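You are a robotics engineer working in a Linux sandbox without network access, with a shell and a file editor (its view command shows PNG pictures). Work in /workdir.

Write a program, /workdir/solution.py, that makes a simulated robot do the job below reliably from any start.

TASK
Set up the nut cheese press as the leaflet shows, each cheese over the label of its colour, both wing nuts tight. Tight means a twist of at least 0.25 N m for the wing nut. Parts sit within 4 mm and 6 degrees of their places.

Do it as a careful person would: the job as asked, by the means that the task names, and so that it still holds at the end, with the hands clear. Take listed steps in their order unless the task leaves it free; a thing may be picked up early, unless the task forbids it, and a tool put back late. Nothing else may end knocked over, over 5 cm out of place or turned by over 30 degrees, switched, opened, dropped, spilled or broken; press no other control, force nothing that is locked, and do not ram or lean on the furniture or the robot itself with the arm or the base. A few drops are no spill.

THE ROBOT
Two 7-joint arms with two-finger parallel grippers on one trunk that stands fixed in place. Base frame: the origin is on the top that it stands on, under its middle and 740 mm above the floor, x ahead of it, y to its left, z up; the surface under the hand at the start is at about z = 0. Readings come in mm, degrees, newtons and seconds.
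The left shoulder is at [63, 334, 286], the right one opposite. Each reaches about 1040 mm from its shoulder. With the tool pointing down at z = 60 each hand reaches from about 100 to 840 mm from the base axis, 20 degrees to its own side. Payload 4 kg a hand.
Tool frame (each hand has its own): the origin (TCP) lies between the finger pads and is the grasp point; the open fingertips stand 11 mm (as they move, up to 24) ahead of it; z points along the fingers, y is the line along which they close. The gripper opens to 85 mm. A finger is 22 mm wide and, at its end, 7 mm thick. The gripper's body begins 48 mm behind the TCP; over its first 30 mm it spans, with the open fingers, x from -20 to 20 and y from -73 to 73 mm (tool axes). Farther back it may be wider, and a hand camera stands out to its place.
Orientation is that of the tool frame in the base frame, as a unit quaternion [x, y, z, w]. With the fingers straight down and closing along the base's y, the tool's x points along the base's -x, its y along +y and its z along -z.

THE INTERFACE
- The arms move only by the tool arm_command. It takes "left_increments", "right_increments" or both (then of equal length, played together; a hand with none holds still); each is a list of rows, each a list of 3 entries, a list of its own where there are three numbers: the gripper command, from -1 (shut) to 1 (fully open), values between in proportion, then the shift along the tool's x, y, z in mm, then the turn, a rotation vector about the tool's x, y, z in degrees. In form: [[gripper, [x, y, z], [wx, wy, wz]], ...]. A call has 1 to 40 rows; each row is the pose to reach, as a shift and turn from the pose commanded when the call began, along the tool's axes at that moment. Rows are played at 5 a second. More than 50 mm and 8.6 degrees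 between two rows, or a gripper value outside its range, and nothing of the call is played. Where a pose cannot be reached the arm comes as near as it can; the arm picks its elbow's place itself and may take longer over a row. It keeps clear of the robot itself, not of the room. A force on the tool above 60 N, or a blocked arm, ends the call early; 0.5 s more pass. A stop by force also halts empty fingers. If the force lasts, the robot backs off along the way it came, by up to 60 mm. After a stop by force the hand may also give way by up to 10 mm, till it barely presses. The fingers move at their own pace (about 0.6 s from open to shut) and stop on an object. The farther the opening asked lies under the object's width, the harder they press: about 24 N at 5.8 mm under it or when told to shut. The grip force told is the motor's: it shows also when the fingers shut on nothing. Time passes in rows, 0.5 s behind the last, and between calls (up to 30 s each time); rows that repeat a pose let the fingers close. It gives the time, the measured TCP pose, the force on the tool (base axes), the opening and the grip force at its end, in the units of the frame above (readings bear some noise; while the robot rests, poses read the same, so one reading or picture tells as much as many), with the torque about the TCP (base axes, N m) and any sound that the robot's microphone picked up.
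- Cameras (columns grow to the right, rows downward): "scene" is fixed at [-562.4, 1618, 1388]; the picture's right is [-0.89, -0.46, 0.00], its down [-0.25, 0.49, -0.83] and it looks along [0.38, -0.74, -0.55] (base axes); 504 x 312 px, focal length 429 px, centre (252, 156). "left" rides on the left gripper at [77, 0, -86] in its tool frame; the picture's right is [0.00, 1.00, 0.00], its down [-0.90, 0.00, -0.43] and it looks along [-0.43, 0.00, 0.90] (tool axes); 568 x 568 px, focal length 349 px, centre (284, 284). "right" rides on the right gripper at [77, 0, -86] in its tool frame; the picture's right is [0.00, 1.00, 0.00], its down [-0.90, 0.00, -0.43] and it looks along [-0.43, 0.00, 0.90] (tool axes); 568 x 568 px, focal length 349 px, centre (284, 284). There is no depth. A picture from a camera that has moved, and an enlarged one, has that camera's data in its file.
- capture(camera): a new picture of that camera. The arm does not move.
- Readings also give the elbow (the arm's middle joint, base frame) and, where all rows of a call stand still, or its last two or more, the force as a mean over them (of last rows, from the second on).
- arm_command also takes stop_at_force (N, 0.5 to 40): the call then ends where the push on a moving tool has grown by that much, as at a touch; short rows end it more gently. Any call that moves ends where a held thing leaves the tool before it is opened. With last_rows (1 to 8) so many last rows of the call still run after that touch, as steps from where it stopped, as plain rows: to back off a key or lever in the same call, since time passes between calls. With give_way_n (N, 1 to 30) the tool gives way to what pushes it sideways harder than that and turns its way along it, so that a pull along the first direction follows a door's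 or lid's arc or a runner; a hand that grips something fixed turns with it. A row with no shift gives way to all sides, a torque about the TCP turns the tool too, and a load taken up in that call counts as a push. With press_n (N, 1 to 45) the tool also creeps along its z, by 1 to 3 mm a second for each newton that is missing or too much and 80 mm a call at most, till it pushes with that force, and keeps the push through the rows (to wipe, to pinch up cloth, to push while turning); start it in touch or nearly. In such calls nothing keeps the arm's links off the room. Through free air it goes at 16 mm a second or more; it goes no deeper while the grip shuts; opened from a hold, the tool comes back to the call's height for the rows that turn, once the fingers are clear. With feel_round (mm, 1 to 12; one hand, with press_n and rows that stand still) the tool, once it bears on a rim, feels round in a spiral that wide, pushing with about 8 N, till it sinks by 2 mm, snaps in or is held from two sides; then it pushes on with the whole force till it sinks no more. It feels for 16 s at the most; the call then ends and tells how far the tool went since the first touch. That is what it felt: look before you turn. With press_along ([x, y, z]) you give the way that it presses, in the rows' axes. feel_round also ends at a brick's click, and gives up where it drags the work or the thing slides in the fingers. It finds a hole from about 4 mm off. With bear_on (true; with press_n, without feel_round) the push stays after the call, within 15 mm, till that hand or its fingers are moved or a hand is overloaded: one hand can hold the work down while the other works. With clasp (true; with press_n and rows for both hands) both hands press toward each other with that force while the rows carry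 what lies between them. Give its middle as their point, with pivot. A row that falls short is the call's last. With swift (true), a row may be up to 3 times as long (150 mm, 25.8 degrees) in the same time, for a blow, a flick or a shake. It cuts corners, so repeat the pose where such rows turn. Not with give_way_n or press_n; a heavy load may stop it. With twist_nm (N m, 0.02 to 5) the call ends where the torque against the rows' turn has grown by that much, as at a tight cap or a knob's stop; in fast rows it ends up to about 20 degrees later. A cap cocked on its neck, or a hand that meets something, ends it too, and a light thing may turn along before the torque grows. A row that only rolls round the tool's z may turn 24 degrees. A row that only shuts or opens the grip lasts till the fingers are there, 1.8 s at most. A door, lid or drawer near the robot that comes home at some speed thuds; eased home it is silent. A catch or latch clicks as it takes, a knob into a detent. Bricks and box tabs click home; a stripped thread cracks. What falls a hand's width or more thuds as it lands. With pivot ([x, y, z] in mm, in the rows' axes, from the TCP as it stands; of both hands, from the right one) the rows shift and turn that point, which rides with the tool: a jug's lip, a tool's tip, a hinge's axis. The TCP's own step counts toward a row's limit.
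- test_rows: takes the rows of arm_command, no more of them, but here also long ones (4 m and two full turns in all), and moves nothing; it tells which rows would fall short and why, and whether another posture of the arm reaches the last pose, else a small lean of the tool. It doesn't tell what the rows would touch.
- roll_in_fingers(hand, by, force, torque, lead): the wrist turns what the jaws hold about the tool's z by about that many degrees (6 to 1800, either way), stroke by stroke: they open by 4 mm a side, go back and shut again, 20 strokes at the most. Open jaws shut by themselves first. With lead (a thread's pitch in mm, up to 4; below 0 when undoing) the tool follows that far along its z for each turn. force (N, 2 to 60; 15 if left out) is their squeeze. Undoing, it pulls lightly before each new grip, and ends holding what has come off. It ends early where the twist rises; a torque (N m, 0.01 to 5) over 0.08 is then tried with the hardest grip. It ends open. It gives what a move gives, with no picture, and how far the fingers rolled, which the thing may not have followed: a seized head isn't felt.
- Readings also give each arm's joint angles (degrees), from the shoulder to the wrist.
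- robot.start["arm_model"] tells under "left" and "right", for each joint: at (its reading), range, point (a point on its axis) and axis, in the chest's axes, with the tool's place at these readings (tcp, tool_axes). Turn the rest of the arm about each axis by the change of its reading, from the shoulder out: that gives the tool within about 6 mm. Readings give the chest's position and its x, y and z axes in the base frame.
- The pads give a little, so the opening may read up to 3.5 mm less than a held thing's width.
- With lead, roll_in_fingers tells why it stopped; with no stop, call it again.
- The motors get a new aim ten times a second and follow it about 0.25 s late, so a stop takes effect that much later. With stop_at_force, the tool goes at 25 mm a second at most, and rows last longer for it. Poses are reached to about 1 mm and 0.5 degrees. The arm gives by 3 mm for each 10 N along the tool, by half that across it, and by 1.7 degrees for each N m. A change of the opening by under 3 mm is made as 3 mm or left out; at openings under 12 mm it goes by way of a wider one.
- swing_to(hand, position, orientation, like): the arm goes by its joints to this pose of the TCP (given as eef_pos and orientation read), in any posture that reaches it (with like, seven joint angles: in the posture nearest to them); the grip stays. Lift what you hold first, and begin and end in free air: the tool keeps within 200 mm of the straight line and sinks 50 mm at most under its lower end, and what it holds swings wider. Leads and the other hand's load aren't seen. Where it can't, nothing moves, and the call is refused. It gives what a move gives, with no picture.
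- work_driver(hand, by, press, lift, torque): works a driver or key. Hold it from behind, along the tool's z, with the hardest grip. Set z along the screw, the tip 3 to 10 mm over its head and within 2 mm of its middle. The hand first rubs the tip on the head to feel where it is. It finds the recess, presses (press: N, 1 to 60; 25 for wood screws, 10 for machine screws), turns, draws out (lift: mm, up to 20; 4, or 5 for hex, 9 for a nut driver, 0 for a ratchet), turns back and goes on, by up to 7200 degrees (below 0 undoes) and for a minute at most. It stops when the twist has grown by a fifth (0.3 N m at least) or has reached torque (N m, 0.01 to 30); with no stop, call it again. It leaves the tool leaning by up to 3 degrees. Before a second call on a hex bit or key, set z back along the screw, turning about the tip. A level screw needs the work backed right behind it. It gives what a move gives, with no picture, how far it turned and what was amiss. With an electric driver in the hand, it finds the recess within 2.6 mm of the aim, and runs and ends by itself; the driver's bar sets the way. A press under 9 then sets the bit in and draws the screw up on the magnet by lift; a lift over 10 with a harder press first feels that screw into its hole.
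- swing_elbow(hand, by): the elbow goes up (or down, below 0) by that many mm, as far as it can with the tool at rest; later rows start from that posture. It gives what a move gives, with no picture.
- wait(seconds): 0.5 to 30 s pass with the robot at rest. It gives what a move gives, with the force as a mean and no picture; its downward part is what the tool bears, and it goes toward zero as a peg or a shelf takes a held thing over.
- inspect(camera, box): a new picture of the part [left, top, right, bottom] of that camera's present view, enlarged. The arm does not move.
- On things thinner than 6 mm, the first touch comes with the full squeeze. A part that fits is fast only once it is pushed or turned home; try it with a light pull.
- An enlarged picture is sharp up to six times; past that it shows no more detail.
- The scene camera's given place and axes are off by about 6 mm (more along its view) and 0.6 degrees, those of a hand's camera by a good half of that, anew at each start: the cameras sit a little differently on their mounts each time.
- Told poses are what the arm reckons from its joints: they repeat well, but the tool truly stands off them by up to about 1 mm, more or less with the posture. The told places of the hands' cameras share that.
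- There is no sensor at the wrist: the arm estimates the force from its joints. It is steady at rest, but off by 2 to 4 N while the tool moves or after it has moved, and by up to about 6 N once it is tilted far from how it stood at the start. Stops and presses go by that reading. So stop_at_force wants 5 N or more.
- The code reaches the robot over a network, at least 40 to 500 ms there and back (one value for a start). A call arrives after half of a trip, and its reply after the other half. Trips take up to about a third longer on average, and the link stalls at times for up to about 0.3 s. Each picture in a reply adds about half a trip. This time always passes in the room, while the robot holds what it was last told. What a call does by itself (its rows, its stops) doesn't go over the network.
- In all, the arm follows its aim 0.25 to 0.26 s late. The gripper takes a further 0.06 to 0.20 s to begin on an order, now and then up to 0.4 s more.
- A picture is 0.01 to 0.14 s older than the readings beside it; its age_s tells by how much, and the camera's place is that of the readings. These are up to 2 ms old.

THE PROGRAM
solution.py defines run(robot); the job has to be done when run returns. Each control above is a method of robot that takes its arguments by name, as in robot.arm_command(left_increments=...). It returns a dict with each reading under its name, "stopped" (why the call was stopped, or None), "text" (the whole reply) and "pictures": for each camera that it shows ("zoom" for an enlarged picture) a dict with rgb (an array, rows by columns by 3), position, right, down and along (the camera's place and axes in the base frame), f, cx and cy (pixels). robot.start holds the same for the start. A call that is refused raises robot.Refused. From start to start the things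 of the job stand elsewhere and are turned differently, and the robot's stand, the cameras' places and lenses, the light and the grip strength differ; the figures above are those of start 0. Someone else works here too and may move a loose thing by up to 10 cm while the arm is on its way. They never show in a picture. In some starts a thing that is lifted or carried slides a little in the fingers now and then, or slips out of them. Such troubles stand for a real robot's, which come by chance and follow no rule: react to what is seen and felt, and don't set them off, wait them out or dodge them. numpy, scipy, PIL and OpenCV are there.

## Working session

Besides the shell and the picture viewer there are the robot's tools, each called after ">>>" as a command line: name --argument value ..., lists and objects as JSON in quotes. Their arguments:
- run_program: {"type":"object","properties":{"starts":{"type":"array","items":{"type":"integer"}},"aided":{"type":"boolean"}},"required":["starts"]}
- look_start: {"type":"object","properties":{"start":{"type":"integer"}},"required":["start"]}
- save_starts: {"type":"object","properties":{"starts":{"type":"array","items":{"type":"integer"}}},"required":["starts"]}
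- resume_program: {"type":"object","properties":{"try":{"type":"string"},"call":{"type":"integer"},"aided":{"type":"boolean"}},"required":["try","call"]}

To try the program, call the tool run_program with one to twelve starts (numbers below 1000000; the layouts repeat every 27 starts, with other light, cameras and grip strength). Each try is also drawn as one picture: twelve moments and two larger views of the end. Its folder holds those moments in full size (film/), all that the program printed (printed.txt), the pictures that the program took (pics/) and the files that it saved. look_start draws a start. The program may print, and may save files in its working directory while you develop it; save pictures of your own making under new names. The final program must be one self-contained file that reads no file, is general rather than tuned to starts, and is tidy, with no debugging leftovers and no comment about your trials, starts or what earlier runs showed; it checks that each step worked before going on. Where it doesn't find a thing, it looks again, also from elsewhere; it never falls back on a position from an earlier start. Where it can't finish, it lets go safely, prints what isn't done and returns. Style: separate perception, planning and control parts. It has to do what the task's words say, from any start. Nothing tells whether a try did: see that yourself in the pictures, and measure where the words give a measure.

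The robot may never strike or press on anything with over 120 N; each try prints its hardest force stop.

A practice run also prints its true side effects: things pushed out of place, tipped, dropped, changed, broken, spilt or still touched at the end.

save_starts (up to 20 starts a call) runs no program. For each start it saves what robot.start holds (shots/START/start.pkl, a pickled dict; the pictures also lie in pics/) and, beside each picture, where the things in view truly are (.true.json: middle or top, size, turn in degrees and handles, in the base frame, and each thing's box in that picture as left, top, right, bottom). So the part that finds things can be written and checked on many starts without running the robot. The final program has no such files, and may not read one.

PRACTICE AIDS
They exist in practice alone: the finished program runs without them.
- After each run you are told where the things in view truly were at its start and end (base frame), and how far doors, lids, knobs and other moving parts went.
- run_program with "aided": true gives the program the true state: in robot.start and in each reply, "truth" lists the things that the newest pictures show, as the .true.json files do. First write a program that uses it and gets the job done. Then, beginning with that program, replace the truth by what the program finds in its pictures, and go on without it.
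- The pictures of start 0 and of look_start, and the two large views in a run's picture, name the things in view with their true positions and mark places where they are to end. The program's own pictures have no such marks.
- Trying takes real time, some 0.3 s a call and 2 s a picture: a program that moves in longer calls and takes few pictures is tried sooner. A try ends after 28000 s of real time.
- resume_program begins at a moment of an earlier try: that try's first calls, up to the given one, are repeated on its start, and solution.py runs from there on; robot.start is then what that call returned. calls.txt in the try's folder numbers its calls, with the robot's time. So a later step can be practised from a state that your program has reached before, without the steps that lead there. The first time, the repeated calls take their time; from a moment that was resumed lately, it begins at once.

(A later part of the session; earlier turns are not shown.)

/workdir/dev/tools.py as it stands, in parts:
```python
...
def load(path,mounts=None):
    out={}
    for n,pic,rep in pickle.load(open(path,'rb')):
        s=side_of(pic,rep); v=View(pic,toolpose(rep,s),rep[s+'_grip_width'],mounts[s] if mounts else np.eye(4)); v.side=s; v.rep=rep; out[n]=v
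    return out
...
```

>>> run_program --starts '[51,52,53,54,55,56,57,58,59,60,61,62]' --aided true

```text
start 51: the program ran to its end; ended at 770 s after 370 calls; force stops 0; side effects: none; picture: runs/024_start51/film.png
truly, at the start (base frame, mm): press slab middle [345.0, -20.0, 78.0], turned -90.0 degrees; drip pan middle [445.0, 303.0, 13.0], turned -86.0 degrees; drain plate middle [349.0, 382.0, 11.0], turned -86.0 degrees; cheese mould middle [263.0, 375.0, 28.0], turned -86.0 degrees; paprika nut cheese middle [270.0, -320.0, 16.0], turned -90.0 degrees; press plunger middle [348.0, -235.0, 24.0], turned -90.0 degrees; drain plate middle [356.0, 297.0, 11.0], turned -86.0 degrees; cheese mould middle [269.0, 290.0, 28.0], turned -86.0 degrees; plain nut cheese middle [270.0, -405.0, 16.0], turned -90.0 degrees; press plunger middle [348.0, -320.0, 24.0], turned -90.0 degrees; drain plate middle [362.0, 212.0, 11.0], turned -86.0 degrees; herb nut cheese middle [270.0, -235.0, 16.0], turned -90.0 degrees; press plunger middle [348.0, -405.0, 24.0], turned -90.0 degrees; press bar middle [460.0, -242.0, 23.0], turned 91.0 degrees; press spring middle [510.0, -142.0, 15.0], turned -68.0 degrees; press spring middle [418.0, -270.0, 19.0], turned -90.0 degrees
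truly, at the end (base frame, mm): press slab middle [345.0, -20.0, 78.0], turned -90.0 degrees; drip pan middle [345.0, -21.0, 28.0], turned -90.0 degrees; drain plate middle [345.0, 46.0, 30.0], turned -85.0 degrees; cheese mould middle [345.0, 47.0, 55.0], turned -116.0 degrees; press plunger middle [345.0, -85.0, 81.0], turned -92.0 degrees; drain plate middle [346.0, -21.0, 30.0], turned -100.0 degrees; cheese mould middle [346.0, -21.0, 55.0], turned -100.0 degrees; press plunger middle [346.0, -20.0, 81.0], turned -92.0 degrees; drain plate middle [346.0, -86.0, 30.0], turned -101.0 degrees; cheese mould middle [346.0, -85.0, 55.0], turned -86.0 degrees; press plunger middle [344.0, 47.0, 81.0], turned -92.0 degrees; press bar middle [345.0, -19.0, 109.0], turned 90.0 degrees; cheese tray middle [370.0, -320.0, 8.0], turned -90.0 degrees; mould tray middle [361.0, 297.0, 7.0], turned -86.0 degrees; kitchen roll middle [660.0, 370.0, 115.0], turned -120.0 degrees; lid middle [665.0, -490.0, 126.0], turned -105.0 degrees
The press is set up, with both wing nuts tight.

start 52: the program ran to its end; ended at 1040 s after 414 calls; force stops 0; side effects: none; picture: runs/024_start52/film.png
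truly, at the start (base frame, mm): press slab middle [345.0, -20.0, 78.0], turned -90.0 degrees; drip pan middle [442.0, 304.0, 13.0], turned -95.0 degrees; drain plate middle [359.0, 396.0, 11.0], turned -95.0 degrees; cheese mould middle [272.0, 403.0, 28.0], turned -95.0 degrees; paprika nut cheese middle [270.0, -320.0, 16.0], turned -90.0 degrees; press plunger middle [348.0, -235.0, 24.0], turned -90.0 degrees; drain plate middle [352.0, 311.0, 11.0], turned -95.0 degrees; cheese mould middle [265.0, 318.0, 28.0], turned -95.0 degrees; plain nut cheese middle [270.0, -405.0, 16.0], turned -90.0 degrees; press plunger middle [348.0, -320.0, 24.0], turned -90.0 degrees; drain plate middle [345.0, 227.0, 11.0], turned -95.0 degrees; cheese mould middle [258.0, 234.0, 28.0], turned -95.0 degrees; herb nut cheese middle [270.0, -235.0, 16.0], turned -90.0 degrees; press plunger middle [348.0, -405.0, 24.0], turned -90.0 degrees; press bar middle [472.0, -386.0, 24.0], turned 92.0 degrees; press spring middle [433.0, -70.0, 15.0], turned 43.0 degrees
truly, at the end (base frame, mm): press slab middle [344.0, -20.0, 78.0], turned -90.0 degrees; drip pan middle [345.0, -21.0, 28.0], turned -90.0 degrees; drain plate middle [344.0, 45.0, 30.0], turned -96.0 degrees; cheese mould middle [344.0, 45.0, 55.0], turned -169.0 degrees; drain plate middle [345.0, -20.0, 30.0], turned -93.0 degrees; cheese mould middle [345.0, -19.0, 55.0], turned -64.0 degrees; drain plate middle [345.0, -86.0, 30.0], turned 161.0 degrees; cheese mould middle [346.0, -86.0, 55.0], turned 11.0 degrees; press bar middle [345.0, -19.0, 109.0], turned 90.0 degrees; cheese tray middle [370.0, -320.0, 8.0], turned -90.0 degrees; mould tray middle [357.0, 311.0, 7.0], turned -95.0 degrees; kitchen roll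 middle [660.0, 370.0, 115.0], turned -120.0 degrees; lid middle [665.0, -490.0, 126.0], turned -105.0 degrees; stoneware jar middle [665.0, -490.0, 61.0], turned -105.0 degrees; napkin middle [386.0, -644.0, 19.0], its own corners [[339.0, -664.0, 1.0], [288.0, -597.0, 1.0], [383.0, -563.0, 1.0], [474.0, -733.0, 1.0]], 26% lying open; lid middle [665.0, -630.0, 143.0], turned -112.0 degrees
Trying again: stopped in row 5 (left hand): the held thing left the tool; the commanded pose is now the measured one
The press is set up, with both wing nuts tight.

start 53: the program ran to its end; ended at 862 s after 406 calls; force stops 0; side effects: none; picture: runs/024_start53/film.png
truly, at the start (base frame, mm): press slab middle [371.0, -12.0, 78.0], turned -84.0 degrees; drip pan middle [436.0, 298.0, 13.0], turned -86.0 degrees; drain plate middle [341.0, 377.0, 11.0], turned -86.0 degrees; cheese mould middle [254.0, 371.0, 28.0], turned -86.0 degrees; paprika nut cheese middle [264.0, -323.0, 16.0], turned -90.0 degrees; press plunger middle [342.0, -238.0, 24.0], turned -90.0 degrees; drain plate middle [346.0, 292.0, 11.0], turned -86.0 degrees; cheese mould middle [260.0, 286.0, 28.0], turned -86.0 degrees; plain nut cheese middle [264.0, -408.0, 16.0], turned -90.0 degrees; press plunger middle [342.0, -323.0, 24.0], turned -90.0 degrees; drain plate middle [352.0, 207.0, 11.0], turned -86.0 degrees; herb nut cheese middle [264.0, -238.0, 16.0], turned -90.0 degrees; press plunger middle [342.0, -408.0, 24.0], turned -90.0 degrees; press bar middle [474.0, -323.0, 24.0], turned -90.0 degrees; press spring middle [433.0, -234.0, 19.0], turned 16.0 degrees; press spring middle [412.0, -273.0, 19.0], turned -90.0 degrees
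truly, at the end (base frame, mm): press slab middle [370.0, -12.0, 78.0], turned -84.0 degrees; drip pan middle [371.0, -13.0, 28.0], turned -84.0 degrees; cheese mould middle [365.0, 54.0, 55.0], turned -123.0 degrees; press plunger middle [379.0, -78.0, 81.0], turned -100.0 degrees; drain plate middle [371.0, -13.0, 30.0], turned -95.0 degrees; cheese mould middle [371.0, -13.0, 55.0], turned -50.0 degrees; press plunger middle [372.0, -12.0, 81.0], turned -88.0 degrees; cheese mould middle [378.0, -78.0, 55.0], turned -66.0 degrees; press plunger middle [366.0, 55.0, 81.0], turned -73.0 degrees; press bar middle [370.0, -12.0, 109.0], turned -84.0 degrees; wing nut middle [381.0, -128.0, 158.0], turned 116.0 degrees; cheese tray middle [364.0, -320.0, 8.0], turned -91.0 degrees; mould tray middle [351.0, 292.0, 7.0], turned -86.0 degrees; kitchen roll middle [660.0, 370.0, 115.0], turned -120.0 degrees; lid middle [665.0, -490.0, 126.0], turned -105.0 degrees; stoneware jar middle [665.0, -490.0, 61.0], turned -105.0 degrees
Trying again: I cannot make out the plunger in the fingers
The press is set up, with both wing nuts tight.

start 54: the program ran to its end; ended at 881 s after 365 calls; force stops 0; side effects: none; picture: runs/024_start54/film.png
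truly, at the start (base frame, mm): press slab middle [382.0, -23.0, 78.0], turned -97.0 degrees; drip pan middle [451.0, 273.0, 13.0], turned -89.0 degrees; drain plate middle [359.0, 356.0, 11.0], turned -89.0 degrees; cheese mould middle [272.0, 355.0, 28.0], turned -89.0 degrees; paprika nut cheese middle [270.0, -320.0, 16.0], turned -90.0 degrees; press plunger middle [348.0, -235.0, 24.0], turned -90.0 degrees; drain plate middle [361.0, 271.0, 11.0], turned -89.0 degrees; cheese mould middle [274.0, 270.0, 28.0], turned -89.0 degrees; plain nut cheese middle [270.0, -405.0, 16.0], turned -90.0 degrees; press plunger middle [348.0, -320.0, 24.0], turned -90.0 degrees; drain plate middle [362.0, 186.0, 11.0], turned -89.0 degrees; cheese mould middle [275.0, 185.0, 28.0], turned -89.0 degrees; herb nut cheese middle [270.0, -235.0, 16.0], turned -90.0 degrees; press plunger middle [348.0, -405.0, 24.0], turned -90.0 degrees; press bar middle [536.0, -415.0, 14.0], turned 90.0 degrees; press spring middle [496.0, -100.0, 15.0], turned -166.0 degrees
truly, at the end (base frame, mm): press slab middle [381.0, -23.0, 78.0], turned -98.0 degrees; drip pan middle [381.0, -24.0, 28.0], turned -98.0 degrees; drain plate middle [390.0, 42.0, 30.0], turned -82.0 degrees; cheese mould middle [391.0, 43.0, 55.0], turned -127.0 degrees; drain plate middle [381.0, -23.0, 30.0], turned -97.0 degrees; cheese mould middle [381.0, -22.0, 55.0], turned -82.0 degrees; drain plate middle [372.0, -88.0, 30.0], turned -96.0 degrees; cheese mould middle [372.0, -88.0, 55.0], turned -83.0 degrees; press plunger middle [390.0, 43.0, 81.0], turned -95.0 degrees; press bar middle [381.0, -23.0, 109.0], turned 82.0 degrees; wing nut middle [397.0, 92.0, 157.0], turned -45.0 degrees; cheese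 tray middle [370.0, -320.0, 8.0], turned -90.0 degrees; mould tray middle [366.0, 271.0, 7.0], turned -89.0 degrees; kitchen roll middle [660.0, 370.0, 115.0], turned -120.0 degrees; lid middle [665.0, -490.0, 126.0], turned -105.0 degrees; stoneware jar middle [665.0, -490.0, 61.0], turned -105.0 degrees
The press is set up, with both wing nuts tight.

start 55: the program ran to its end; ended at 58 s after 21 calls; force stops 0; side effects: spice jar broken; spilled 37 ml or g; spice jar/cap was pushed out of place; something was spilt; picture: runs/024_start55/film.png
truly, at the start (base frame, mm): press slab middle [345.0, -20.0, 78.0], turned -90.0 degrees; drip pan middle [444.0, 309.0, 13.0], turned -85.0 degrees; drain plate middle [347.0, 386.0, 11.0], turned -85.0 degrees; cheese mould middle [260.0, 378.0, 28.0], turned -85.0 degrees; paprika nut cheese middle [270.0, -320.0, 16.0], turned -90.0 degrees; press plunger middle [348.0, -235.0, 24.0], turned -90.0 degrees; drain plate middle [354.0, 301.0, 11.0], turned -85.0 degrees; cheese mould middle [267.0, 294.0, 28.0], turned -85.0 degrees; plain nut cheese middle [270.0, -405.0, 16.0], turned -90.0 degrees; press plunger middle [348.0, -320.0, 24.0], turned -90.0 degrees; drain plate middle [361.0, 216.0, 11.0], turned -85.0 degrees; cheese mould middle [274.0, 209.0, 28.0], turned -85.0 degrees; herb nut cheese middle [270.0, -235.0, 16.0], turned -90.0 degrees; press plunger middle [348.0, -405.0, 24.0], turned -90.0 degrees; press bar middle [480.0, -320.0, 24.0], turned -90.0 degrees; press spring middle [449.0, -111.0, 15.0], turned -116.0 degrees
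truly, at the end (base frame, mm): press slab middle [345.0, -20.0, 78.0], turned -90.0 degrees; drip pan middle [444.0, 309.0, 13.0], turned -85.0 degrees; drain plate middle [347.0, 386.0, 11.0], turned -85.0 degrees; cheese mould middle [260.0, 378.0, 28.0], turned -85.0 degrees; paprika nut cheese middle [270.0, -320.0, 16.0], turned -90.0 degrees; press plunger middle [348.0, -235.0, 24.0], turned -90.0 degrees; drain plate middle [354.0, 301.0, 11.0], turned -85.0 degrees; cheese mould middle [267.0, 294.0, 28.0], turned -85.0 degrees; plain nut cheese middle [270.0, -405.0, 16.0], turned -90.0 degrees; press plunger middle [348.0, -320.0, 24.0], turned -90.0 degrees; drain plate middle [361.0, 216.0, 11.0], turned -85.0 degrees; cheese mould middle [274.0, 209.0, 28.0], turned -85.0 degrees; herb nut cheese middle [270.0, -235.0, 16.0], turned -90.0 degrees; press plunger middle [348.0, -405.0, 24.0], turned -90.0 degrees; press bar middle [480.0, -320.0, 24.0], turned -90.0 degrees; press spring middle [449.0, -111.0, 15.0], turned -116.0 degrees
Not done, as the arm has fallen short (parts not in place: all; wing nuts not tight: 2)

start 56: the program ran to its end; ended at 924 s after 391 calls; force stops 0; side effects: none; picture: runs/024_start56/film.png
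truly, at the start (base frame, mm): press slab middle [383.0, -27.0, 78.0], turned -84.0 degrees; drip pan middle [447.0, 284.0, 13.0], turned -90.0 degrees; drain plate middle [357.0, 369.0, 11.0], turned -90.0 degrees; cheese mould middle [270.0, 368.0, 28.0], turned -90.0 degrees; paprika nut cheese middle [270.0, -320.0, 16.0], turned -90.0 degrees; press plunger middle [348.0, -235.0, 24.0], turned -90.0 degrees; drain plate middle [357.0, 284.0, 11.0], turned -90.0 degrees; cheese mould middle [270.0, 283.0, 28.0], turned -90.0 degrees; plain nut cheese middle [270.0, -405.0, 16.0], turned -90.0 degrees; press plunger middle [348.0, -320.0, 24.0], turned -90.0 degrees; drain plate middle [357.0, 199.0, 11.0], turned -90.0 degrees; cheese mould middle [270.0, 198.0, 28.0], turned -90.0 degrees; herb nut cheese middle [270.0, -235.0, 16.0], turned -90.0 degrees; press plunger middle [348.0, -405.0, 24.0], turned -90.0 degrees; press bar middle [480.0, -320.0, 24.0], turned -90.0 degrees; press spring middle [418.0, -215.0, 19.0], turned -90.0 degrees
truly, at the end (base frame, mm): press slab middle [383.0, -27.0, 78.0], turned -84.0 degrees; drip pan middle [383.0, -28.0, 28.0], turned -84.0 degrees; drain plate middle [377.0, 37.0, 30.0], turned -99.0 degrees; cheese mould middle [377.0, 38.0, 55.0], turned -97.0 degrees; press plunger middle [391.0, -92.0, 81.0], turned -111.0 degrees; drain plate middle [383.0, -27.0, 30.0], turned -84.0 degrees; cheese mould middle [384.0, -26.0, 55.0], turned -74.0 degrees; press plunger middle [384.0, -26.0, 81.0], turned -83.0 degrees; drain plate middle [391.0, -93.0, 30.0], turned -66.0 degrees; cheese mould middle [391.0, -93.0, 55.0], turned -9.0 degrees; press plunger middle [377.0, 38.0, 81.0], turned -83.0 degrees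; press bar middle [383.0, -27.0, 109.0], turned -84.0 degrees; wing nut middle [394.0, -143.0, 158.0], turned -63.0 degrees; wing nut middle [371.0, 88.0, 157.0], turned -61.0 degrees; cheese tray middle [370.0, -320.0, 8.0], turned -90.0 degrees; mould tray middle [362.0, 284.0, 7.0], turned -90.0 degrees
Trying again: stopped in row 4 (left hand): the held thing left the tool; the commanded pose is now the measured one
Trying again: the plunger is not where it was
The press is set up, with both wing nuts tight.

start 57: the program ran to its end; ended at 751 s after 166 calls; force stops 0; side effects: none; picture: runs/024_start57/film.png
truly, at the start (base frame, mm): press slab middle [345.0, -20.0, 78.0], turned -90.0 degrees; drip pan middle [455.0, 280.0, 13.0], turned -90.0 degrees; drain plate middle [365.0, 365.0, 11.0], turned -90.0 degrees; cheese mould middle [278.0, 365.0, 28.0], turned -90.0 degrees; paprika nut cheese middle [266.0, -332.0, 16.0], turned -92.0 degrees; press plunger middle [347.0, -249.0, 24.0], turned -92.0 degrees; drain plate middle [365.0, 280.0, 11.0], turned -90.0 degrees; cheese mould middle [278.0, 280.0, 28.0], turned -90.0 degrees; plain nut cheese middle [264.0, -417.0, 16.0], turned -92.0 degrees; press plunger middle [344.0, -334.0, 24.0], turned -92.0 degrees; drain plate middle [365.0, 195.0, 11.0], turned -90.0 degrees; cheese mould middle [278.0, 195.0, 28.0], turned -90.0 degrees; herb nut cheese middle [269.0, -247.0, 16.0], turned -92.0 degrees; press plunger middle [342.0, -419.0, 24.0], turned -92.0 degrees; press bar middle [483.0, -410.0, 24.0], turned 101.0 degrees; press spring middle [474.0, -81.0, 15.0], turned -143.0 degrees
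truly, at the end (base frame, mm): press slab middle [326.0, -24.0, 78.0], turned -99.0 degrees; drip pan middle [229.0, -24.0, 9.0], turned -96.0 degrees; drain plate middle [365.0, 365.0, 11.0], turned -90.0 degrees; cheese mould middle [278.0, 365.0, 28.0], turned -90.0 degrees; paprika nut cheese middle [266.0, -332.0, 16.0], turned -92.0 degrees; press plunger middle [347.0, -249.0, 24.0], turned -92.0 degrees; drain plate middle [365.0, 280.0, 11.0], turned -90.0 degrees; cheese mould middle [278.0, 280.0, 28.0], turned -90.0 degrees; plain nut cheese middle [264.0, -417.0, 16.0], turned -92.0 degrees; press plunger middle [344.0, -334.0, 24.0], turned -92.0 degrees; drain plate middle [365.0, 195.0, 11.0], turned -90.0 degrees; cheese mould middle [278.0, 195.0, 28.0], turned -90.0 degrees; herb nut cheese middle [269.0, -247.0, 16.0], turned -92.0 degrees; press plunger middle [342.0, -419.0, 24.0], turned -92.0 degrees; press bar middle [483.0, -410.0, 24.0], turned 101.0 degrees; press spring middle [416.0, -286.0, 19.0], turned -92.0 degrees
Trying again: I cannot make out the drip pan in the fingers
Trying again: the drip pan does not go on
Trying again: the fingers met something at the drip pan
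Trying again: the press is not where it was
Trying again: the fingers missed the drip pan
Trying again: the fingers missed the drip pan
Trying again: the fingers have no room at the drip pan
Trying again: the fingers have no room at the drip pan
Trying again: the fingers have no room at the drip pan
Trying again: the fingers missed the drip pan
Not done, as the drip pan will not go into its place (parts not in place: drip pan, drain plate, drain plate, drain plate, mould, mould, mould, bar, plunger, plunger, plunger, cheese, cheese, cheese, spring, spring, wing nut, wing nut; wing nuts not tight: 2)

start 58: the program ran to its end; ended at 866 s after 376 calls; force stops 0; side effects: none; picture: runs/024_start58/film.png
truly, at the start (base frame, mm): press slab middle [345.0, -20.0, 78.0], turned -90.0 degrees; drip pan middle [443.0, 282.0, 13.0], turned -93.0 degrees; drain plate middle [357.0, 371.0, 11.0], turned -93.0 degrees; cheese mould middle [270.0, 376.0, 28.0], turned -93.0 degrees; paprika nut cheese middle [269.0, -321.0, 16.0], turned -91.0 degrees; press plunger middle [348.0, -237.0, 24.0], turned -91.0 degrees; drain plate middle [353.0, 286.0, 11.0], turned -93.0 degrees; cheese mould middle [266.0, 291.0, 28.0], turned -93.0 degrees; plain nut cheese middle [268.0, -406.0, 16.0], turned -91.0 degrees; press plunger middle [347.0, -322.0, 24.0], turned -91.0 degrees; drain plate middle [348.0, 202.0, 11.0], turned -93.0 degrees; cheese mould middle [261.0, 206.0, 28.0], turned -93.0 degrees; herb nut cheese middle [270.0, -236.0, 16.0], turned -91.0 degrees; press plunger middle [346.0, -407.0, 24.0], turned -91.0 degrees; press bar middle [507.0, -455.0, 21.0], turned -110.0 degrees; press spring middle [492.0, -77.0, 15.0], turned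 27.0 degrees
truly, at the end (base frame, mm): press slab middle [342.0, -20.0, 78.0], turned -89.0 degrees; drip pan middle [342.0, -20.0, 28.0], turned -89.0 degrees; drain plate middle [340.0, 46.0, 30.0], turned -98.0 degrees; cheese mould middle [340.0, 46.0, 55.0], turned -107.0 degrees; press plunger middle [342.0, -85.0, 81.0], turned -88.0 degrees; drain plate middle [342.0, -20.0, 30.0], turned -94.0 degrees; cheese mould middle [342.0, -19.0, 55.0], turned -152.0 degrees; press plunger middle [341.0, -19.0, 81.0], turned -86.0 degrees; drain plate middle [343.0, -85.0, 30.0], turned -107.0 degrees; cheese mould middle [342.0, -85.0, 55.0], turned -92.0 degrees; press plunger middle [341.0, 46.0, 81.0], turned -87.0 degrees; press bar middle [342.0, -19.0, 109.0], turned -89.0 degrees; press spring middle [340.0, 97.0, 131.0], turned 22.0 degrees; press spring middle [343.0, -135.0, 132.0], turned -90.0 degrees; wing nut middle [344.0, -136.0, 158.0], turned 122.0 degrees; wing nut middle [340.0, 96.0, 157.0], turned -40.0 degrees
Trying again: stopped in row 7 (left hand): the held thing left the tool; the commanded pose is now the measured one
The press is set up, with both wing nuts tight.

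start 59: the program ran to its end; ended at 923 s after 389 calls; force stops 0; side effects: none; picture: runs/024_start59/film.png
truly, at the start (base frame, mm): press slab middle [352.0, -22.0, 78.0], turned -92.0 degrees; drip pan middle [432.0, 289.0, 13.0], turned -87.0 degrees; drain plate middle [338.0, 369.0, 11.0], turned -87.0 degrees; cheese mould middle [251.0, 364.0, 28.0], turned -87.0 degrees; paprika nut cheese middle [265.0, -328.0, 16.0], turned -92.0 degrees; press plunger middle [346.0, -247.0, 24.0], turned -92.0 degrees; drain plate middle [342.0, 284.0, 11.0], turned -87.0 degrees; cheese mould middle [256.0, 279.0, 28.0], turned -87.0 degrees; plain nut cheese middle [261.0, -413.0, 16.0], turned -92.0 degrees; press plunger middle [343.0, -332.0, 24.0], turned -92.0 degrees; drain plate middle [347.0, 199.0, 11.0], turned -87.0 degrees; cheese mould middle [260.0, 194.0, 28.0], turned -87.0 degrees; herb nut cheese middle [268.0, -243.0, 16.0], turned -92.0 degrees; press plunger middle [339.0, -416.0, 24.0], turned -92.0 degrees; press bar middle [475.0, -337.0, 24.0], turned -92.0 degrees; press spring middle [456.0, -78.0, 15.0], turned -168.0 degrees
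truly, at the end (base frame, mm): press slab middle [350.0, -22.0, 78.0], turned -92.0 degrees; drip pan middle [350.0, -23.0, 28.0], turned -92.0 degrees; drain plate middle [353.0, 44.0, 30.0], turned -74.0 degrees; cheese mould middle [353.0, 44.0, 55.0], turned -149.0 degrees; press plunger middle [348.0, -88.0, 81.0], turned -93.0 degrees; drain plate middle [350.0, -22.0, 30.0], turned -89.0 degrees; cheese mould middle [350.0, -22.0, 55.0], turned -104.0 degrees; press plunger middle [349.0, -22.0, 81.0], turned -95.0 degrees; drain plate middle [348.0, -88.0, 30.0], turned -89.0 degrees; cheese mould middle [348.0, -87.0, 55.0], turned -74.0 degrees; press plunger middle [352.0, 44.0, 81.0], turned -95.0 degrees; press bar middle [350.0, -22.0, 109.0], turned -92.0 degrees; wing nut middle [345.0, -138.0, 158.0], turned -59.0 degrees; wing nut middle [354.0, 94.0, 157.0], turned -39.0 degrees; cheese tray middle [365.0, -332.0, 8.0], turned -92.0 degrees; mould tray middle [347.0, 284.0, 7.0], turned -87.0 degrees
Trying again: the fingers missed the wing nut
The press is set up, with both wing nuts tight.

start 60: the program ran to its end; ended at 772 s after 365 calls; force stops 0; side effects: none; picture: runs/024_start60/film.png
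truly, at the start (base frame, mm): press slab middle [361.0, -18.0, 78.0], turned -94.0 degrees; drip pan middle [449.0, 299.0, 13.0], turned -93.0 degrees; drain plate middle [363.0, 389.0, 11.0], turned -93.0 degrees; cheese mould middle [276.0, 393.0, 28.0], turned -93.0 degrees; paprika nut cheese middle [270.0, -320.0, 16.0], turned -90.0 degrees; press plunger middle [348.0, -235.0, 24.0], turned -90.0 degrees; drain plate middle [359.0, 304.0, 11.0], turned -93.0 degrees; cheese mould middle [272.0, 308.0, 28.0], turned -93.0 degrees; plain nut cheese middle [270.0, -405.0, 16.0], turned -90.0 degrees; press plunger middle [348.0, -320.0, 24.0], turned -90.0 degrees; drain plate middle [355.0, 219.0, 11.0], turned -93.0 degrees; herb nut cheese middle [270.0, -235.0, 16.0], turned -90.0 degrees; press plunger middle [348.0, -405.0, 24.0], turned -90.0 degrees; press bar middle [459.0, -353.0, 24.0], turned -90.0 degrees; press spring middle [479.0, 115.0, 15.0], turned 166.0 degrees; press spring middle [418.0, -270.0, 19.0], turned -90.0 degrees
truly, at the end (base frame, mm): press slab middle [360.0, -18.0, 78.0], turned -94.0 degrees; drip pan middle [360.0, -18.0, 28.0], turned -93.0 degrees; drain plate middle [365.0, 47.0, 30.0], turned -81.0 degrees; cheese mould middle [255.0, 341.0, 28.0], turned -84.0 degrees; paprika nut cheese middle [366.0, 46.0, 49.0], turned -41.0 degrees; press plunger middle [358.0, -83.0, 81.0], turned -92.0 degrees; cheese mould middle [361.0, -17.0, 55.0], turned -81.0 degrees; press plunger middle [361.0, -17.0, 81.0], turned -91.0 degrees; cheese mould middle [358.0, -83.0, 55.0], turned -97.0 degrees; press plunger middle [366.0, 50.0, 81.0], turned -91.0 degrees; press bar middle [361.0, -17.0, 109.0], turned -94.0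 degrees; press spring middle [368.0, 98.0, 131.0], turned 171.0 degrees; cheese tray middle [370.0, -320.0, 8.0], turned -90.0 degrees; mould tray middle [364.0, 304.0, 7.0], turned -93.0 degrees; kitchen roll middle [660.0, 370.0, 115.0], turned -120.0 degrees; lid middle [665.0, -490.0, 126.0], turned -105.0 degrees
Trying again: the fingers met something at the mould
The press is set up, with both wing nuts tight.

start 61: the program ran to its end; ended at 833 s after 381 calls; force stops 0; side effects: none; picture: runs/024_start61/film.png
truly, at the start (base frame, mm): press slab middle [345.0, -20.0, 78.0], turned -90.0 degrees; drip pan middle [445.0, 294.0, 13.0], turned -87.0 degrees; drain plate middle [351.0, 374.0, 11.0], turned -87.0 degrees; cheese mould middle [264.0, 369.0, 28.0], turned -87.0 degrees; paprika nut cheese middle [270.0, -320.0, 16.0], turned -90.0 degrees; press plunger middle [348.0, -235.0, 24.0], turned -90.0 degrees; cheese mould middle [268.0, 284.0, 28.0], turned -87.0 degrees; plain nut cheese middle [270.0, -405.0, 16.0], turned -90.0 degrees; press plunger middle [348.0, -320.0, 24.0], turned -90.0 degrees; drain plate middle [360.0, 204.0, 11.0], turned -87.0 degrees; cheese mould middle [273.0, 199.0, 28.0], turned -87.0 degrees; herb nut cheese middle [270.0, -235.0, 16.0], turned -90.0 degrees; press plunger middle [348.0, -405.0, 24.0], turned -90.0 degrees; press bar middle [480.0, -320.0, 24.0], turned -90.0 degrees; press spring middle [500.0, -109.0, 15.0], turned 31.0 degrees; press spring middle [418.0, -270.0, 19.0], turned -90.0 degrees
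truly, at the end (base frame, mm): press slab middle [344.0, -20.0, 78.0], turned -90.0 degrees; drip pan middle [345.0, -21.0, 28.0], turned -90.0 degrees; drain plate middle [345.0, 46.0, 30.0], turned -87.0 degrees; cheese mould middle [345.0, 45.0, 55.0], turned -117.0 degrees; drain plate middle [345.0, -20.0, 30.0], turned -101.0 degrees; cheese mould middle [345.0, -20.0, 55.0], turned -57.0 degrees; drain plate middle [345.0, -86.0, 30.0], turned -102.0 degrees; cheese mould middle [345.0, -85.0, 55.0], turned -87.0 degrees; press bar middle [345.0, -20.0, 109.0], turned -90.0 degrees; cheese tray middle [370.0, -320.0, 8.0], turned -90.0 degrees; mould tray middle [360.0, 289.0, 7.0], turned -87.0 degrees; kitchen roll middle [660.0, 370.0, 115.0], turned -120.0 degrees; lid middle [665.0, -490.0, 126.0], turned -105.0 degrees; stoneware jar middle [665.0, -490.0, 61.0], turned -105.0 degrees; napkin middle [386.0, -644.0, 19.0], its own corners [[339.0, -664.0, 1.0], [288.0, -597.0, 1.0], [383.0, -563.0, 1.0], [473.0, -733.0, 1.0]], 26% lying open; lid middle [665.0, -630.0, 143.0], turned -112.0 degrees
The press is set up, with both wing nuts tight.

start 62: the program ran to its end; ended at 761 s after 367 calls; force stops 0; side effects: none; picture: runs/024_start62/film.png
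truly, at the start (base frame, mm): press slab middle [345.0, -20.0, 78.0], turned -90.0 degrees; drip pan middle [449.0, 289.0, 13.0], turned -87.0 degrees; drain plate middle [355.0, 369.0, 11.0], turned -87.0 degrees; cheese mould middle [268.0, 365.0, 28.0], turned -87.0 degrees; paprika nut cheese middle [265.0, -322.0, 16.0], turned -90.0 degrees; press plunger middle [343.0, -237.0, 24.0], turned -90.0 degrees; drain plate middle [359.0, 284.0, 11.0], turned -87.0 degrees; cheese mould middle [272.0, 280.0, 28.0], turned -87.0 degrees; plain nut cheese middle [266.0, -407.0, 16.0], turned -90.0 degrees; press plunger middle [343.0, -322.0, 24.0], turned -90.0 degrees; drain plate middle [363.0, 199.0, 11.0], turned -87.0 degrees; cheese mould middle [276.0, 195.0, 28.0], turned -87.0 degrees; herb nut cheese middle [265.0, -237.0, 16.0], turned -90.0 degrees; press plunger middle [344.0, -407.0, 24.0], turned -90.0 degrees; press bar middle [475.0, -321.0, 24.0], turned -90.0 degrees; press spring middle [477.0, -56.0, 15.0], turned 39.0 degrees
truly, at the end (base frame, mm): press slab middle [344.0, -20.0, 78.0], turned -90.0 degrees; drip pan middle [344.0, -21.0, 28.0], turned -90.0 degrees; drain plate middle [344.0, 45.0, 30.0], turned 92.0 degrees; cheese mould middle [344.0, 45.0, 55.0], turned -118.0 degrees; press plunger middle [344.0, -85.0, 81.0], turned -92.0 degrees; drain plate middle [344.0, -21.0, 30.0], turned -102.0 degrees; cheese mould middle [344.0, -20.0, 55.0], turned -73.0 degrees; press plunger middle [343.0, -20.0, 81.0], turned -91.0 degrees; drain plate middle [344.0, -86.0, 30.0], turned 78.0 degrees; cheese mould middle [344.0, -85.0, 55.0], turned -88.0 degrees; press plunger middle [344.0, 46.0, 81.0], turned -92.0 degrees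; press bar middle [344.0, -20.0, 109.0], turned -90.0 degrees; press spring middle [345.0, -135.0, 132.0], turned -97.0 degrees; wing nut middle [344.0, -136.0, 158.0], turned 122.0 degrees; cheese tray middle [365.0, -322.0, 8.0], turned -90.0 degrees; mould tray middle [364.0, 285.0, 7.0], turned -87.0 degrees
The press is set up, with both wing nuts tight.
```

```bash
cd /workdir; grep -v "peak\|find " runs/024_start55/log.txt | cut -c1-230; python - <<'E'
import pickle
s,c=pickle.load(open('runs/024_start55/calls.pkl','rb'))
print({k:v for k,v in s.items() if k.startswith(('right','chest'))})
for i,(n,kw,r) in enumerate(c):
    if i>8: print(i+1,n,r.get('right_eef_pos'),r.get('right_joint angles'),r.get('right_elbow'),r.get('refused'))
E
```

```text
#1 elbow 11.16
#2    l t=3.6 n=4 [449.6 -10.  279.8   0.   -0.1   9.9] e [-0.4  0.  -0.2] [-0.1 -0.1  0. ] w 85.10 0.10 F [ 0.3  1.1 -0.6] Tz 0.10 sw 13 q7 137 
#4    l t=7.0 n=8 [269.3 -19.9 200.4   0.1   0.   -9.8] e [-0.7  0.1  0.4] [-0.   0.2  0.1] w 85.10 0.10 F [0.2 1.  1.1] Tz 0.03 sw 7 q7 101 
#6    l t=12.0 n=16 [410.5 280.8 264.8  90.2  -0.1   0.1] e [ 0.5  0.8 -0.2] [-0.1  0.1  0.2] w 85.10 0.10 F [-0.2  1.  -0.4] Tz 0.00 sw -1 q7 84 
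#8    l t=16.5 n=14 [384.6 290.5 199.9 170.    0.3   0.3] e [-0.4  0.5 -0.1] [0.3 0.3 0. ] w 85.10 0.10 F [-0.2  0.5  0.8] Tz 0.23 sw -3 q7 8 
#10    l t=21.1 n=14 [349.5 280.6 135.3 250.    0.2   0.1] e [-0.5  0.6  0.3] [0.2 0.1 0. ] w 85.10 0.10 F [ 0.2  1.  -0.4] Tz 0.11 sw -6 q7 -68 
#11 mount [-1.62 -2.59  3.58] [-0.12  0.14  0.38] (0.78 0.81 0.87 0.88 0.86 0.86)
#11 tray 0.84 [358.98 300.66   0.  ] 4.87
#12 elbow -20.09
#13 elbow -20.29
#14 elbow -20.29
#15 elbow -20.29
#16    r t=36.7 n=12 [ 414.8 -343.7  319.3   63.9    0.    -0. ] e [-5.2 -3.7 54.3] [ 0.  -0.  -6.1] w 85.10 0.00 F [ 1.1 -1.8  0.8] Tz 0.05 sw -100 q7 175 
#17    l t=39.9 n=7 [419.5 379.4 230.3 250.    0.2  -0. ] e [-0.5 -0.6  0.3] [ 0.2 -0.   0. ] w 85.10 0.00 F [0.2 1.1 0.3] Tz -0.02 sw -9 q7 -52 
#18    r t=41.0 n=1 [ 413.6 -342.5  323.8   63.8    0.2   -0.4] e [-1.2  1.2 -6.2] [ 0.2 -0.4 -0.1] w 85.10 0.00 F [-1.4 -1.7  1. ] Tz -0.09 sw -100 q7 175 
#19    r t=42.8 n=4 [ 329.7 -197.7  329.9   63.8   -0.1   -0.6] e [-0.3  0.3 -0.1] [-0.4 -0.2 -0. ] w 85.10 0.00 F [ 0.5 -0.7  0.9] Tz 0.06 sw -79 q7 155 
#20 unwound [ 21.4  -1.   -4.3 103.3  -0.1  77.5 -25.5] -1.02 [ 329.9  -198.    330.    180.23    0.12   -0.23]
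#21    r t=57.9 n=19 [ 419.2 -380.6  229.5   63.5   -0.2    0.3] e [-0.8 -0.6 -0.5] [-0.2  0.3 -0.4] w 85.10 0.10 F [-1.1 -1.6 -0.4] Tz 0.01 sw 3 q7 -105 
#21 real 102 s
{'right_eef_pos': [371.8, -396.4, 320.4], 'right_orientation': [0.0, 1.0, 0.0, 0.0], 'right_force': [0.0, 0.0, 0.0], 'right_ft_torque': [0.0, 0.0, 0.0], 'right_grip_width': 85.1, 'right_gripper_force': 0.1, 'right_joint angles': [103.5, -42.6, 66.9, 103.7, 38.7, 94.8, 140.3], 'right_elbow': [134.0, -601.0, 600.0], 'chest position': [0.1, 0.0, 285.7], 'chest axes': [[1.0, 0.0004, 0.0], [-0.0004, 1.0, 0.0], [0.0, 0.0, 1.0]]}
10 arm_command [371.6, -396.6, 320.3] [103.4, -42.6, 66.9, 103.7, 38.7, 94.8, 140.3] [134.1, -601.0, 599.2] None
11 capture None None None None
12 swing_elbow [371.7, -396.6, 320.3] [86.8, -14.3, 85.5, 103.8, 14.6, 77.7, 175.3] [66.0, -428.1, 695.1] None
13 swing_elbow [371.7, -396.6, 320.3] [86.8, -14.3, 85.4, 103.8, 14.6, 77.8, 175.3] [66.0, -429.0, 694.9] None
14 swing_elbow [371.7, -396.6, 320.3] [86.8, -14.3, 85.4, 103.8, 14.6, 77.8, 175.3] [66.0, -429.0, 694.9] None
15 swing_elbow [371.7, -396.6, 320.3] [86.8, -14.3, 85.4, 103.8, 14.6, 77.8, 175.3] [66.0, -429.0, 694.9] None
16 arm_command [414.8, -343.7, 319.3] [132.2, -63.4, 53.4, 98.2, 54.2, 117.6, 175.4] [317.0, -602.1, 479.0] None
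17 arm_command [414.7, -343.8, 319.5] [132.1, -63.3, 53.5, 98.2, 54.1, 117.6, 175.3] [317.0, -602.1, 479.0] None
18 arm_command [413.6, -342.5, 323.8] [131.9, -62.9, 52.9, 98.1, 53.9, 117.5, 175.3] [315.1, -602.0, 482.0] None
19 arm_command [329.7, -197.7, 329.9] [145.8, -49.7, 57.1, 104.9, 41.9, 103.7, 154.6] [326.9, -501.8, 562.0] None
20 swing_to [329.9, -198.0, 330.0] [21.4, -1.0, -4.3, 103.3, -0.1, 77.5, -25.5] [54.9, -338.0, 707.1] None
21 arm_command [419.2, -380.6, 229.5] [3.7, 12.6, 14.4, 107.8, -3.3, 60.4, -104.6] [153.0, -330.0, 695.9] None
```

View /workdir/runs/024_start55/film.png

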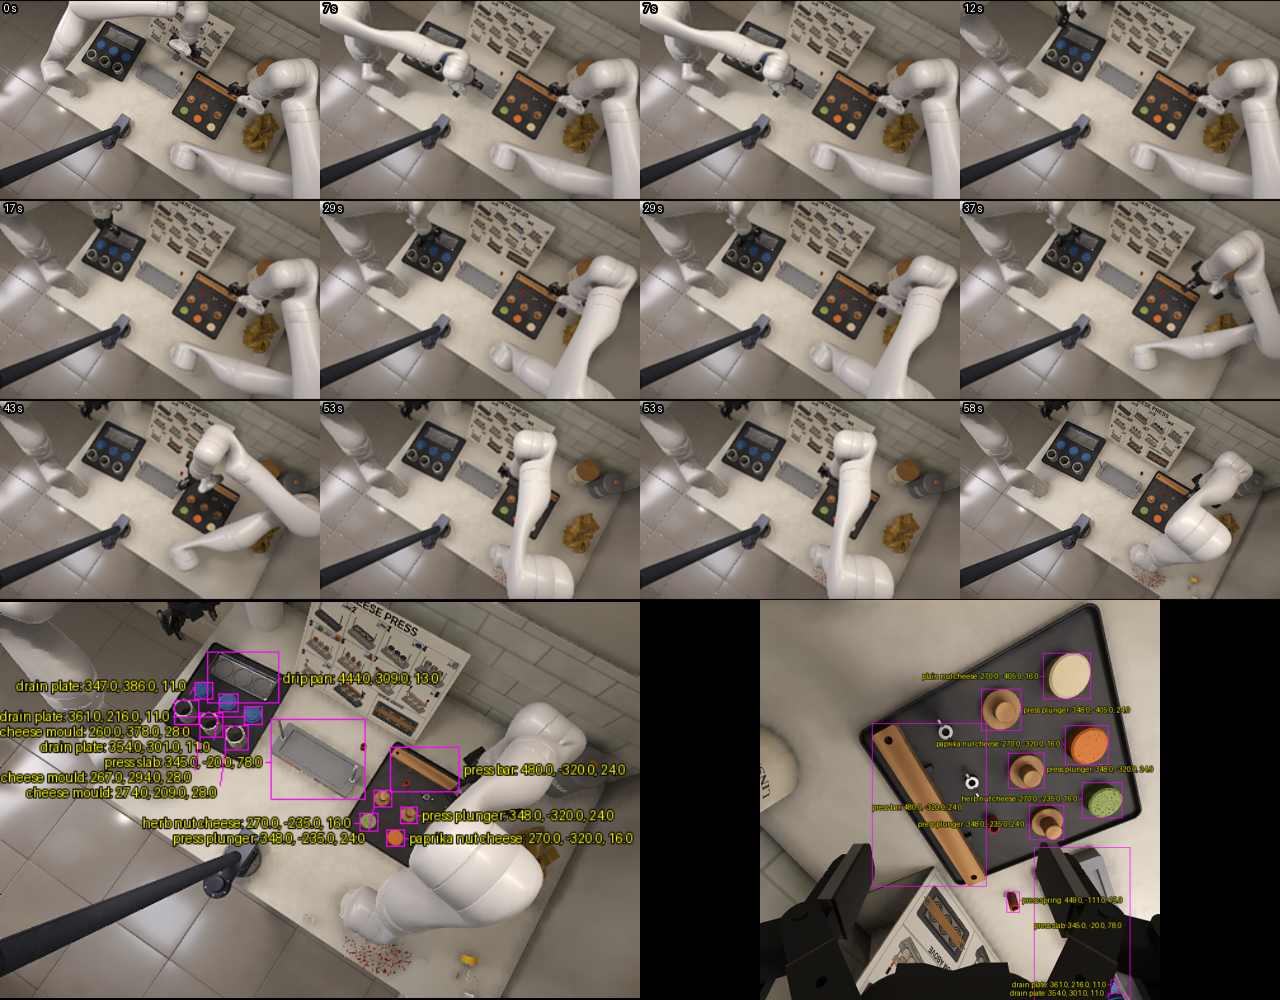

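```bash
cd /workdir; wc -l dev/src/*; cat dev/src/6_control.py
```

```text
   95 dev/src/1_geometry.py
  229 dev/src/2_shapes.py
  253 dev/src/3_perception.py
  342 dev/src/4_search.py
  297 dev/src/5_planning.py
  132 dev/src/6_control.py
  492 dev/src/7_job.py
 1840 total


# ======================================================================================= control

class Mishap(Exception):
    """A step went wrong and may be tried again."""


class Arm:
    """One arm with its gripper and camera.

    `pose` is the tool's measured pose and `aim` the commanded one.  While a part is in the hand, `load` is
    that part, `grip` how it was taken and `hold` the tool's pose in its frame.
    """

    def __init__(self, robot, side):
        self.robot, self.side = robot, side
        self.mount, self.opening, self.aim = np.eye(4), 85.0, np.eye(4)
        self.load = self.grip = self.hold = None
        self.read({**robot.start, 'stopped': None})

    def order(self, control, **arguments):
        try:
            return getattr(self.robot, control)(**arguments)
        except self.robot.Refused as refusal:
            raise Mishap(f'the robot refuses: {refusal}') from None

    def read(self, reply, pressed=False):
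        """Take in the readings.  A touch or a press leaves the commanded pose at the height reached."""
        def reading(name):
            return np.array(reply[f'{self.side}_{name}'], float)

        self.pose = rigid(reading('eef_pos'), Rotation.from_quat(reading('orientation')).as_rotvec(degrees=True))
        self.width, self.squeeze = float(reading('grip_width')), float(reading('gripper_force'))
        self.joints, self.swivel = reading('joint angles'), swivel_of(reading('elbow'), self.pose, self.side)
        self.force = reading('force')  #DEV
        stopped = reply['stopped'] or ''
        if stopped or pressed:
            self.aim = shifted(self.aim, (self.pose - self.aim)[2, 3] * UP)
        lag = inverse(self.aim) @ self.pose
        if 'measured' in stopped or np.linalg.norm(lag[:3, 3]) > 4.5 or np.linalg.norm(turn_of(lag)) > 1.5:
            self.aim = self.pose.copy()
        if self.load:
            self.load.pose = self.pose @ inverse(self.hold)

    @property
    def yaw(self):
        return stance_of(self.aim, self.side)[3]

    @property
    def holding(self):
        return self.load is not None and -3.5 < self.width - self.grip.width < 4.5 and self.squeeze > 1

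    def play(self, poses, openings=None, **guards):
        """Move through the poses, a row each.  Returns why the move was stopped, or None."""
        openings = np.broadcast_to(self.opening if openings is None else openings, len(poses))
        for first in range(0, len(poses), 40):
            batch = list(zip(poses, openings))[first:first + 40]
            steps = [(inverse(self.aim) @ pose, opening) for pose, opening in batch]
            rows = [[float(opening / 42.5 - 1), step[:3, 3].tolist(), turn_of(step).tolist()]
                    for step, opening in steps]
            reply = self.order('arm_command', **{f'{self.side}_increments': rows}, **guards)
            self.aim, self.opening = batch[-1]
            log_move(self, reply, len(rows), guards)  #DEV
            self.read(reply, 'press_n' in guards)
            if reply['stopped']:
                return reply['stopped']
        return None

    def line(self, goal, step=45):
        """Poses on the straight way to a goal that is turned but little from the aim."""
        stances = between([stance_of(self.aim, self.side), stance_of(goal, self.side)], step, 8)
        return [hand_pose(stance) for stance in stances]

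    def roll(self, by, step, shift=(0, 0, 0), sink=0.0):
        """Poses that shift the tool and then roll it clockwise about its own axis, while it goes on by `sink`."""
        parts = np.linspace(0, 1, int(np.ceil(abs(by) / step)) + 1)
        return [shifted(self.aim, shift) @ rigid(part * sink * UP, part * by * UP) for part in parts]

    def lower(self, depth, sideways=(0, 0), step=4):
        """Go down gently till something is felt or the depth is reached."""
        above = shifted(self.aim, (*sideways, 0))
        drops = np.linspace(0, depth, max(1, int(np.ceil(depth / step))) + 1)[1:]
        return self.play([shifted(above, -drop * UP) for drop in drops], stop_at_force=7)

    def feel_in(self, force, reach=3):
        """Feel round for the opening that the load has just missed, and push it in."""
        self.play([self.aim] * 2, press_n=force, press_along=(-self.aim[2, :3]).tolist(), feel_round=reach)

    def tug(self):
        """Pull lightly on the load; tell whether it is fast."""
        rest = self.aim
        fast = self.play([shifted(rest, lift * UP) for lift in range(1, 10)], stop_at_force=8) and self.holding
        if fast:
            self.play([rest])
        return bool(fast)

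    def close_on(self, part, grip):
        """Shut the fingers on the part; tell whether they hold it."""
        self.play([self.aim], grip.squeeze)
        hold = inverse(part.pose) @ self.pose
        self.load, self.grip = part, grip
        self.hold = hold @ rigid((0, apply(inverse(hold), part.shape.middle)[1], 0))
        return self.holding

    def let_go(self, lift=55):
        opening, self.load = self.grip.release, None
        self.play([self.aim] + self.line(shifted(self.aim, lift * UP), 20), opening)

    def raise_elbow(self):
        """Keep the elbow from wandering sideways, where the room has a shelf and a camera post."""
        for _ in range(4):
            if abs(self.swivel) < 18:
                break
            self.read(self.order('swing_elbow', hand=self.side, by=200))
            log('elbow', self.swivel)  #DEV

    def unwind(self):
        """If the wrist has flipped over or the elbow is stuck low, go high up and swing into the plain posture."""
        if self.joints[5] > 0 and abs(self.swivel) < 60:
            return
        place = np.array([330, 0.6 * SHOULDERS[self.side][1], 330])
        for way in ((0, 0, 1), (1, 1, 1)):
            self.play(self.line(shifted(self.aim, (place - self.aim[:3, 3]) * way)))
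        self.read(self.order('swing_to', hand=self.side, position=place.tolist(), orientation=[1, 0, 0, 0],
                             like=[0, 20, 0, 90, 0, 70, 0]))
        self.aim = self.pose.copy()
        log('unwound', self.joints, self.swivel, stance_of(self.pose, self.side))  #DEV

    def look(self):
        picture = self.order('capture', camera=self.side)['pictures'][self.side]
        return View(picture, self.pose, self.width, self.mount)
```

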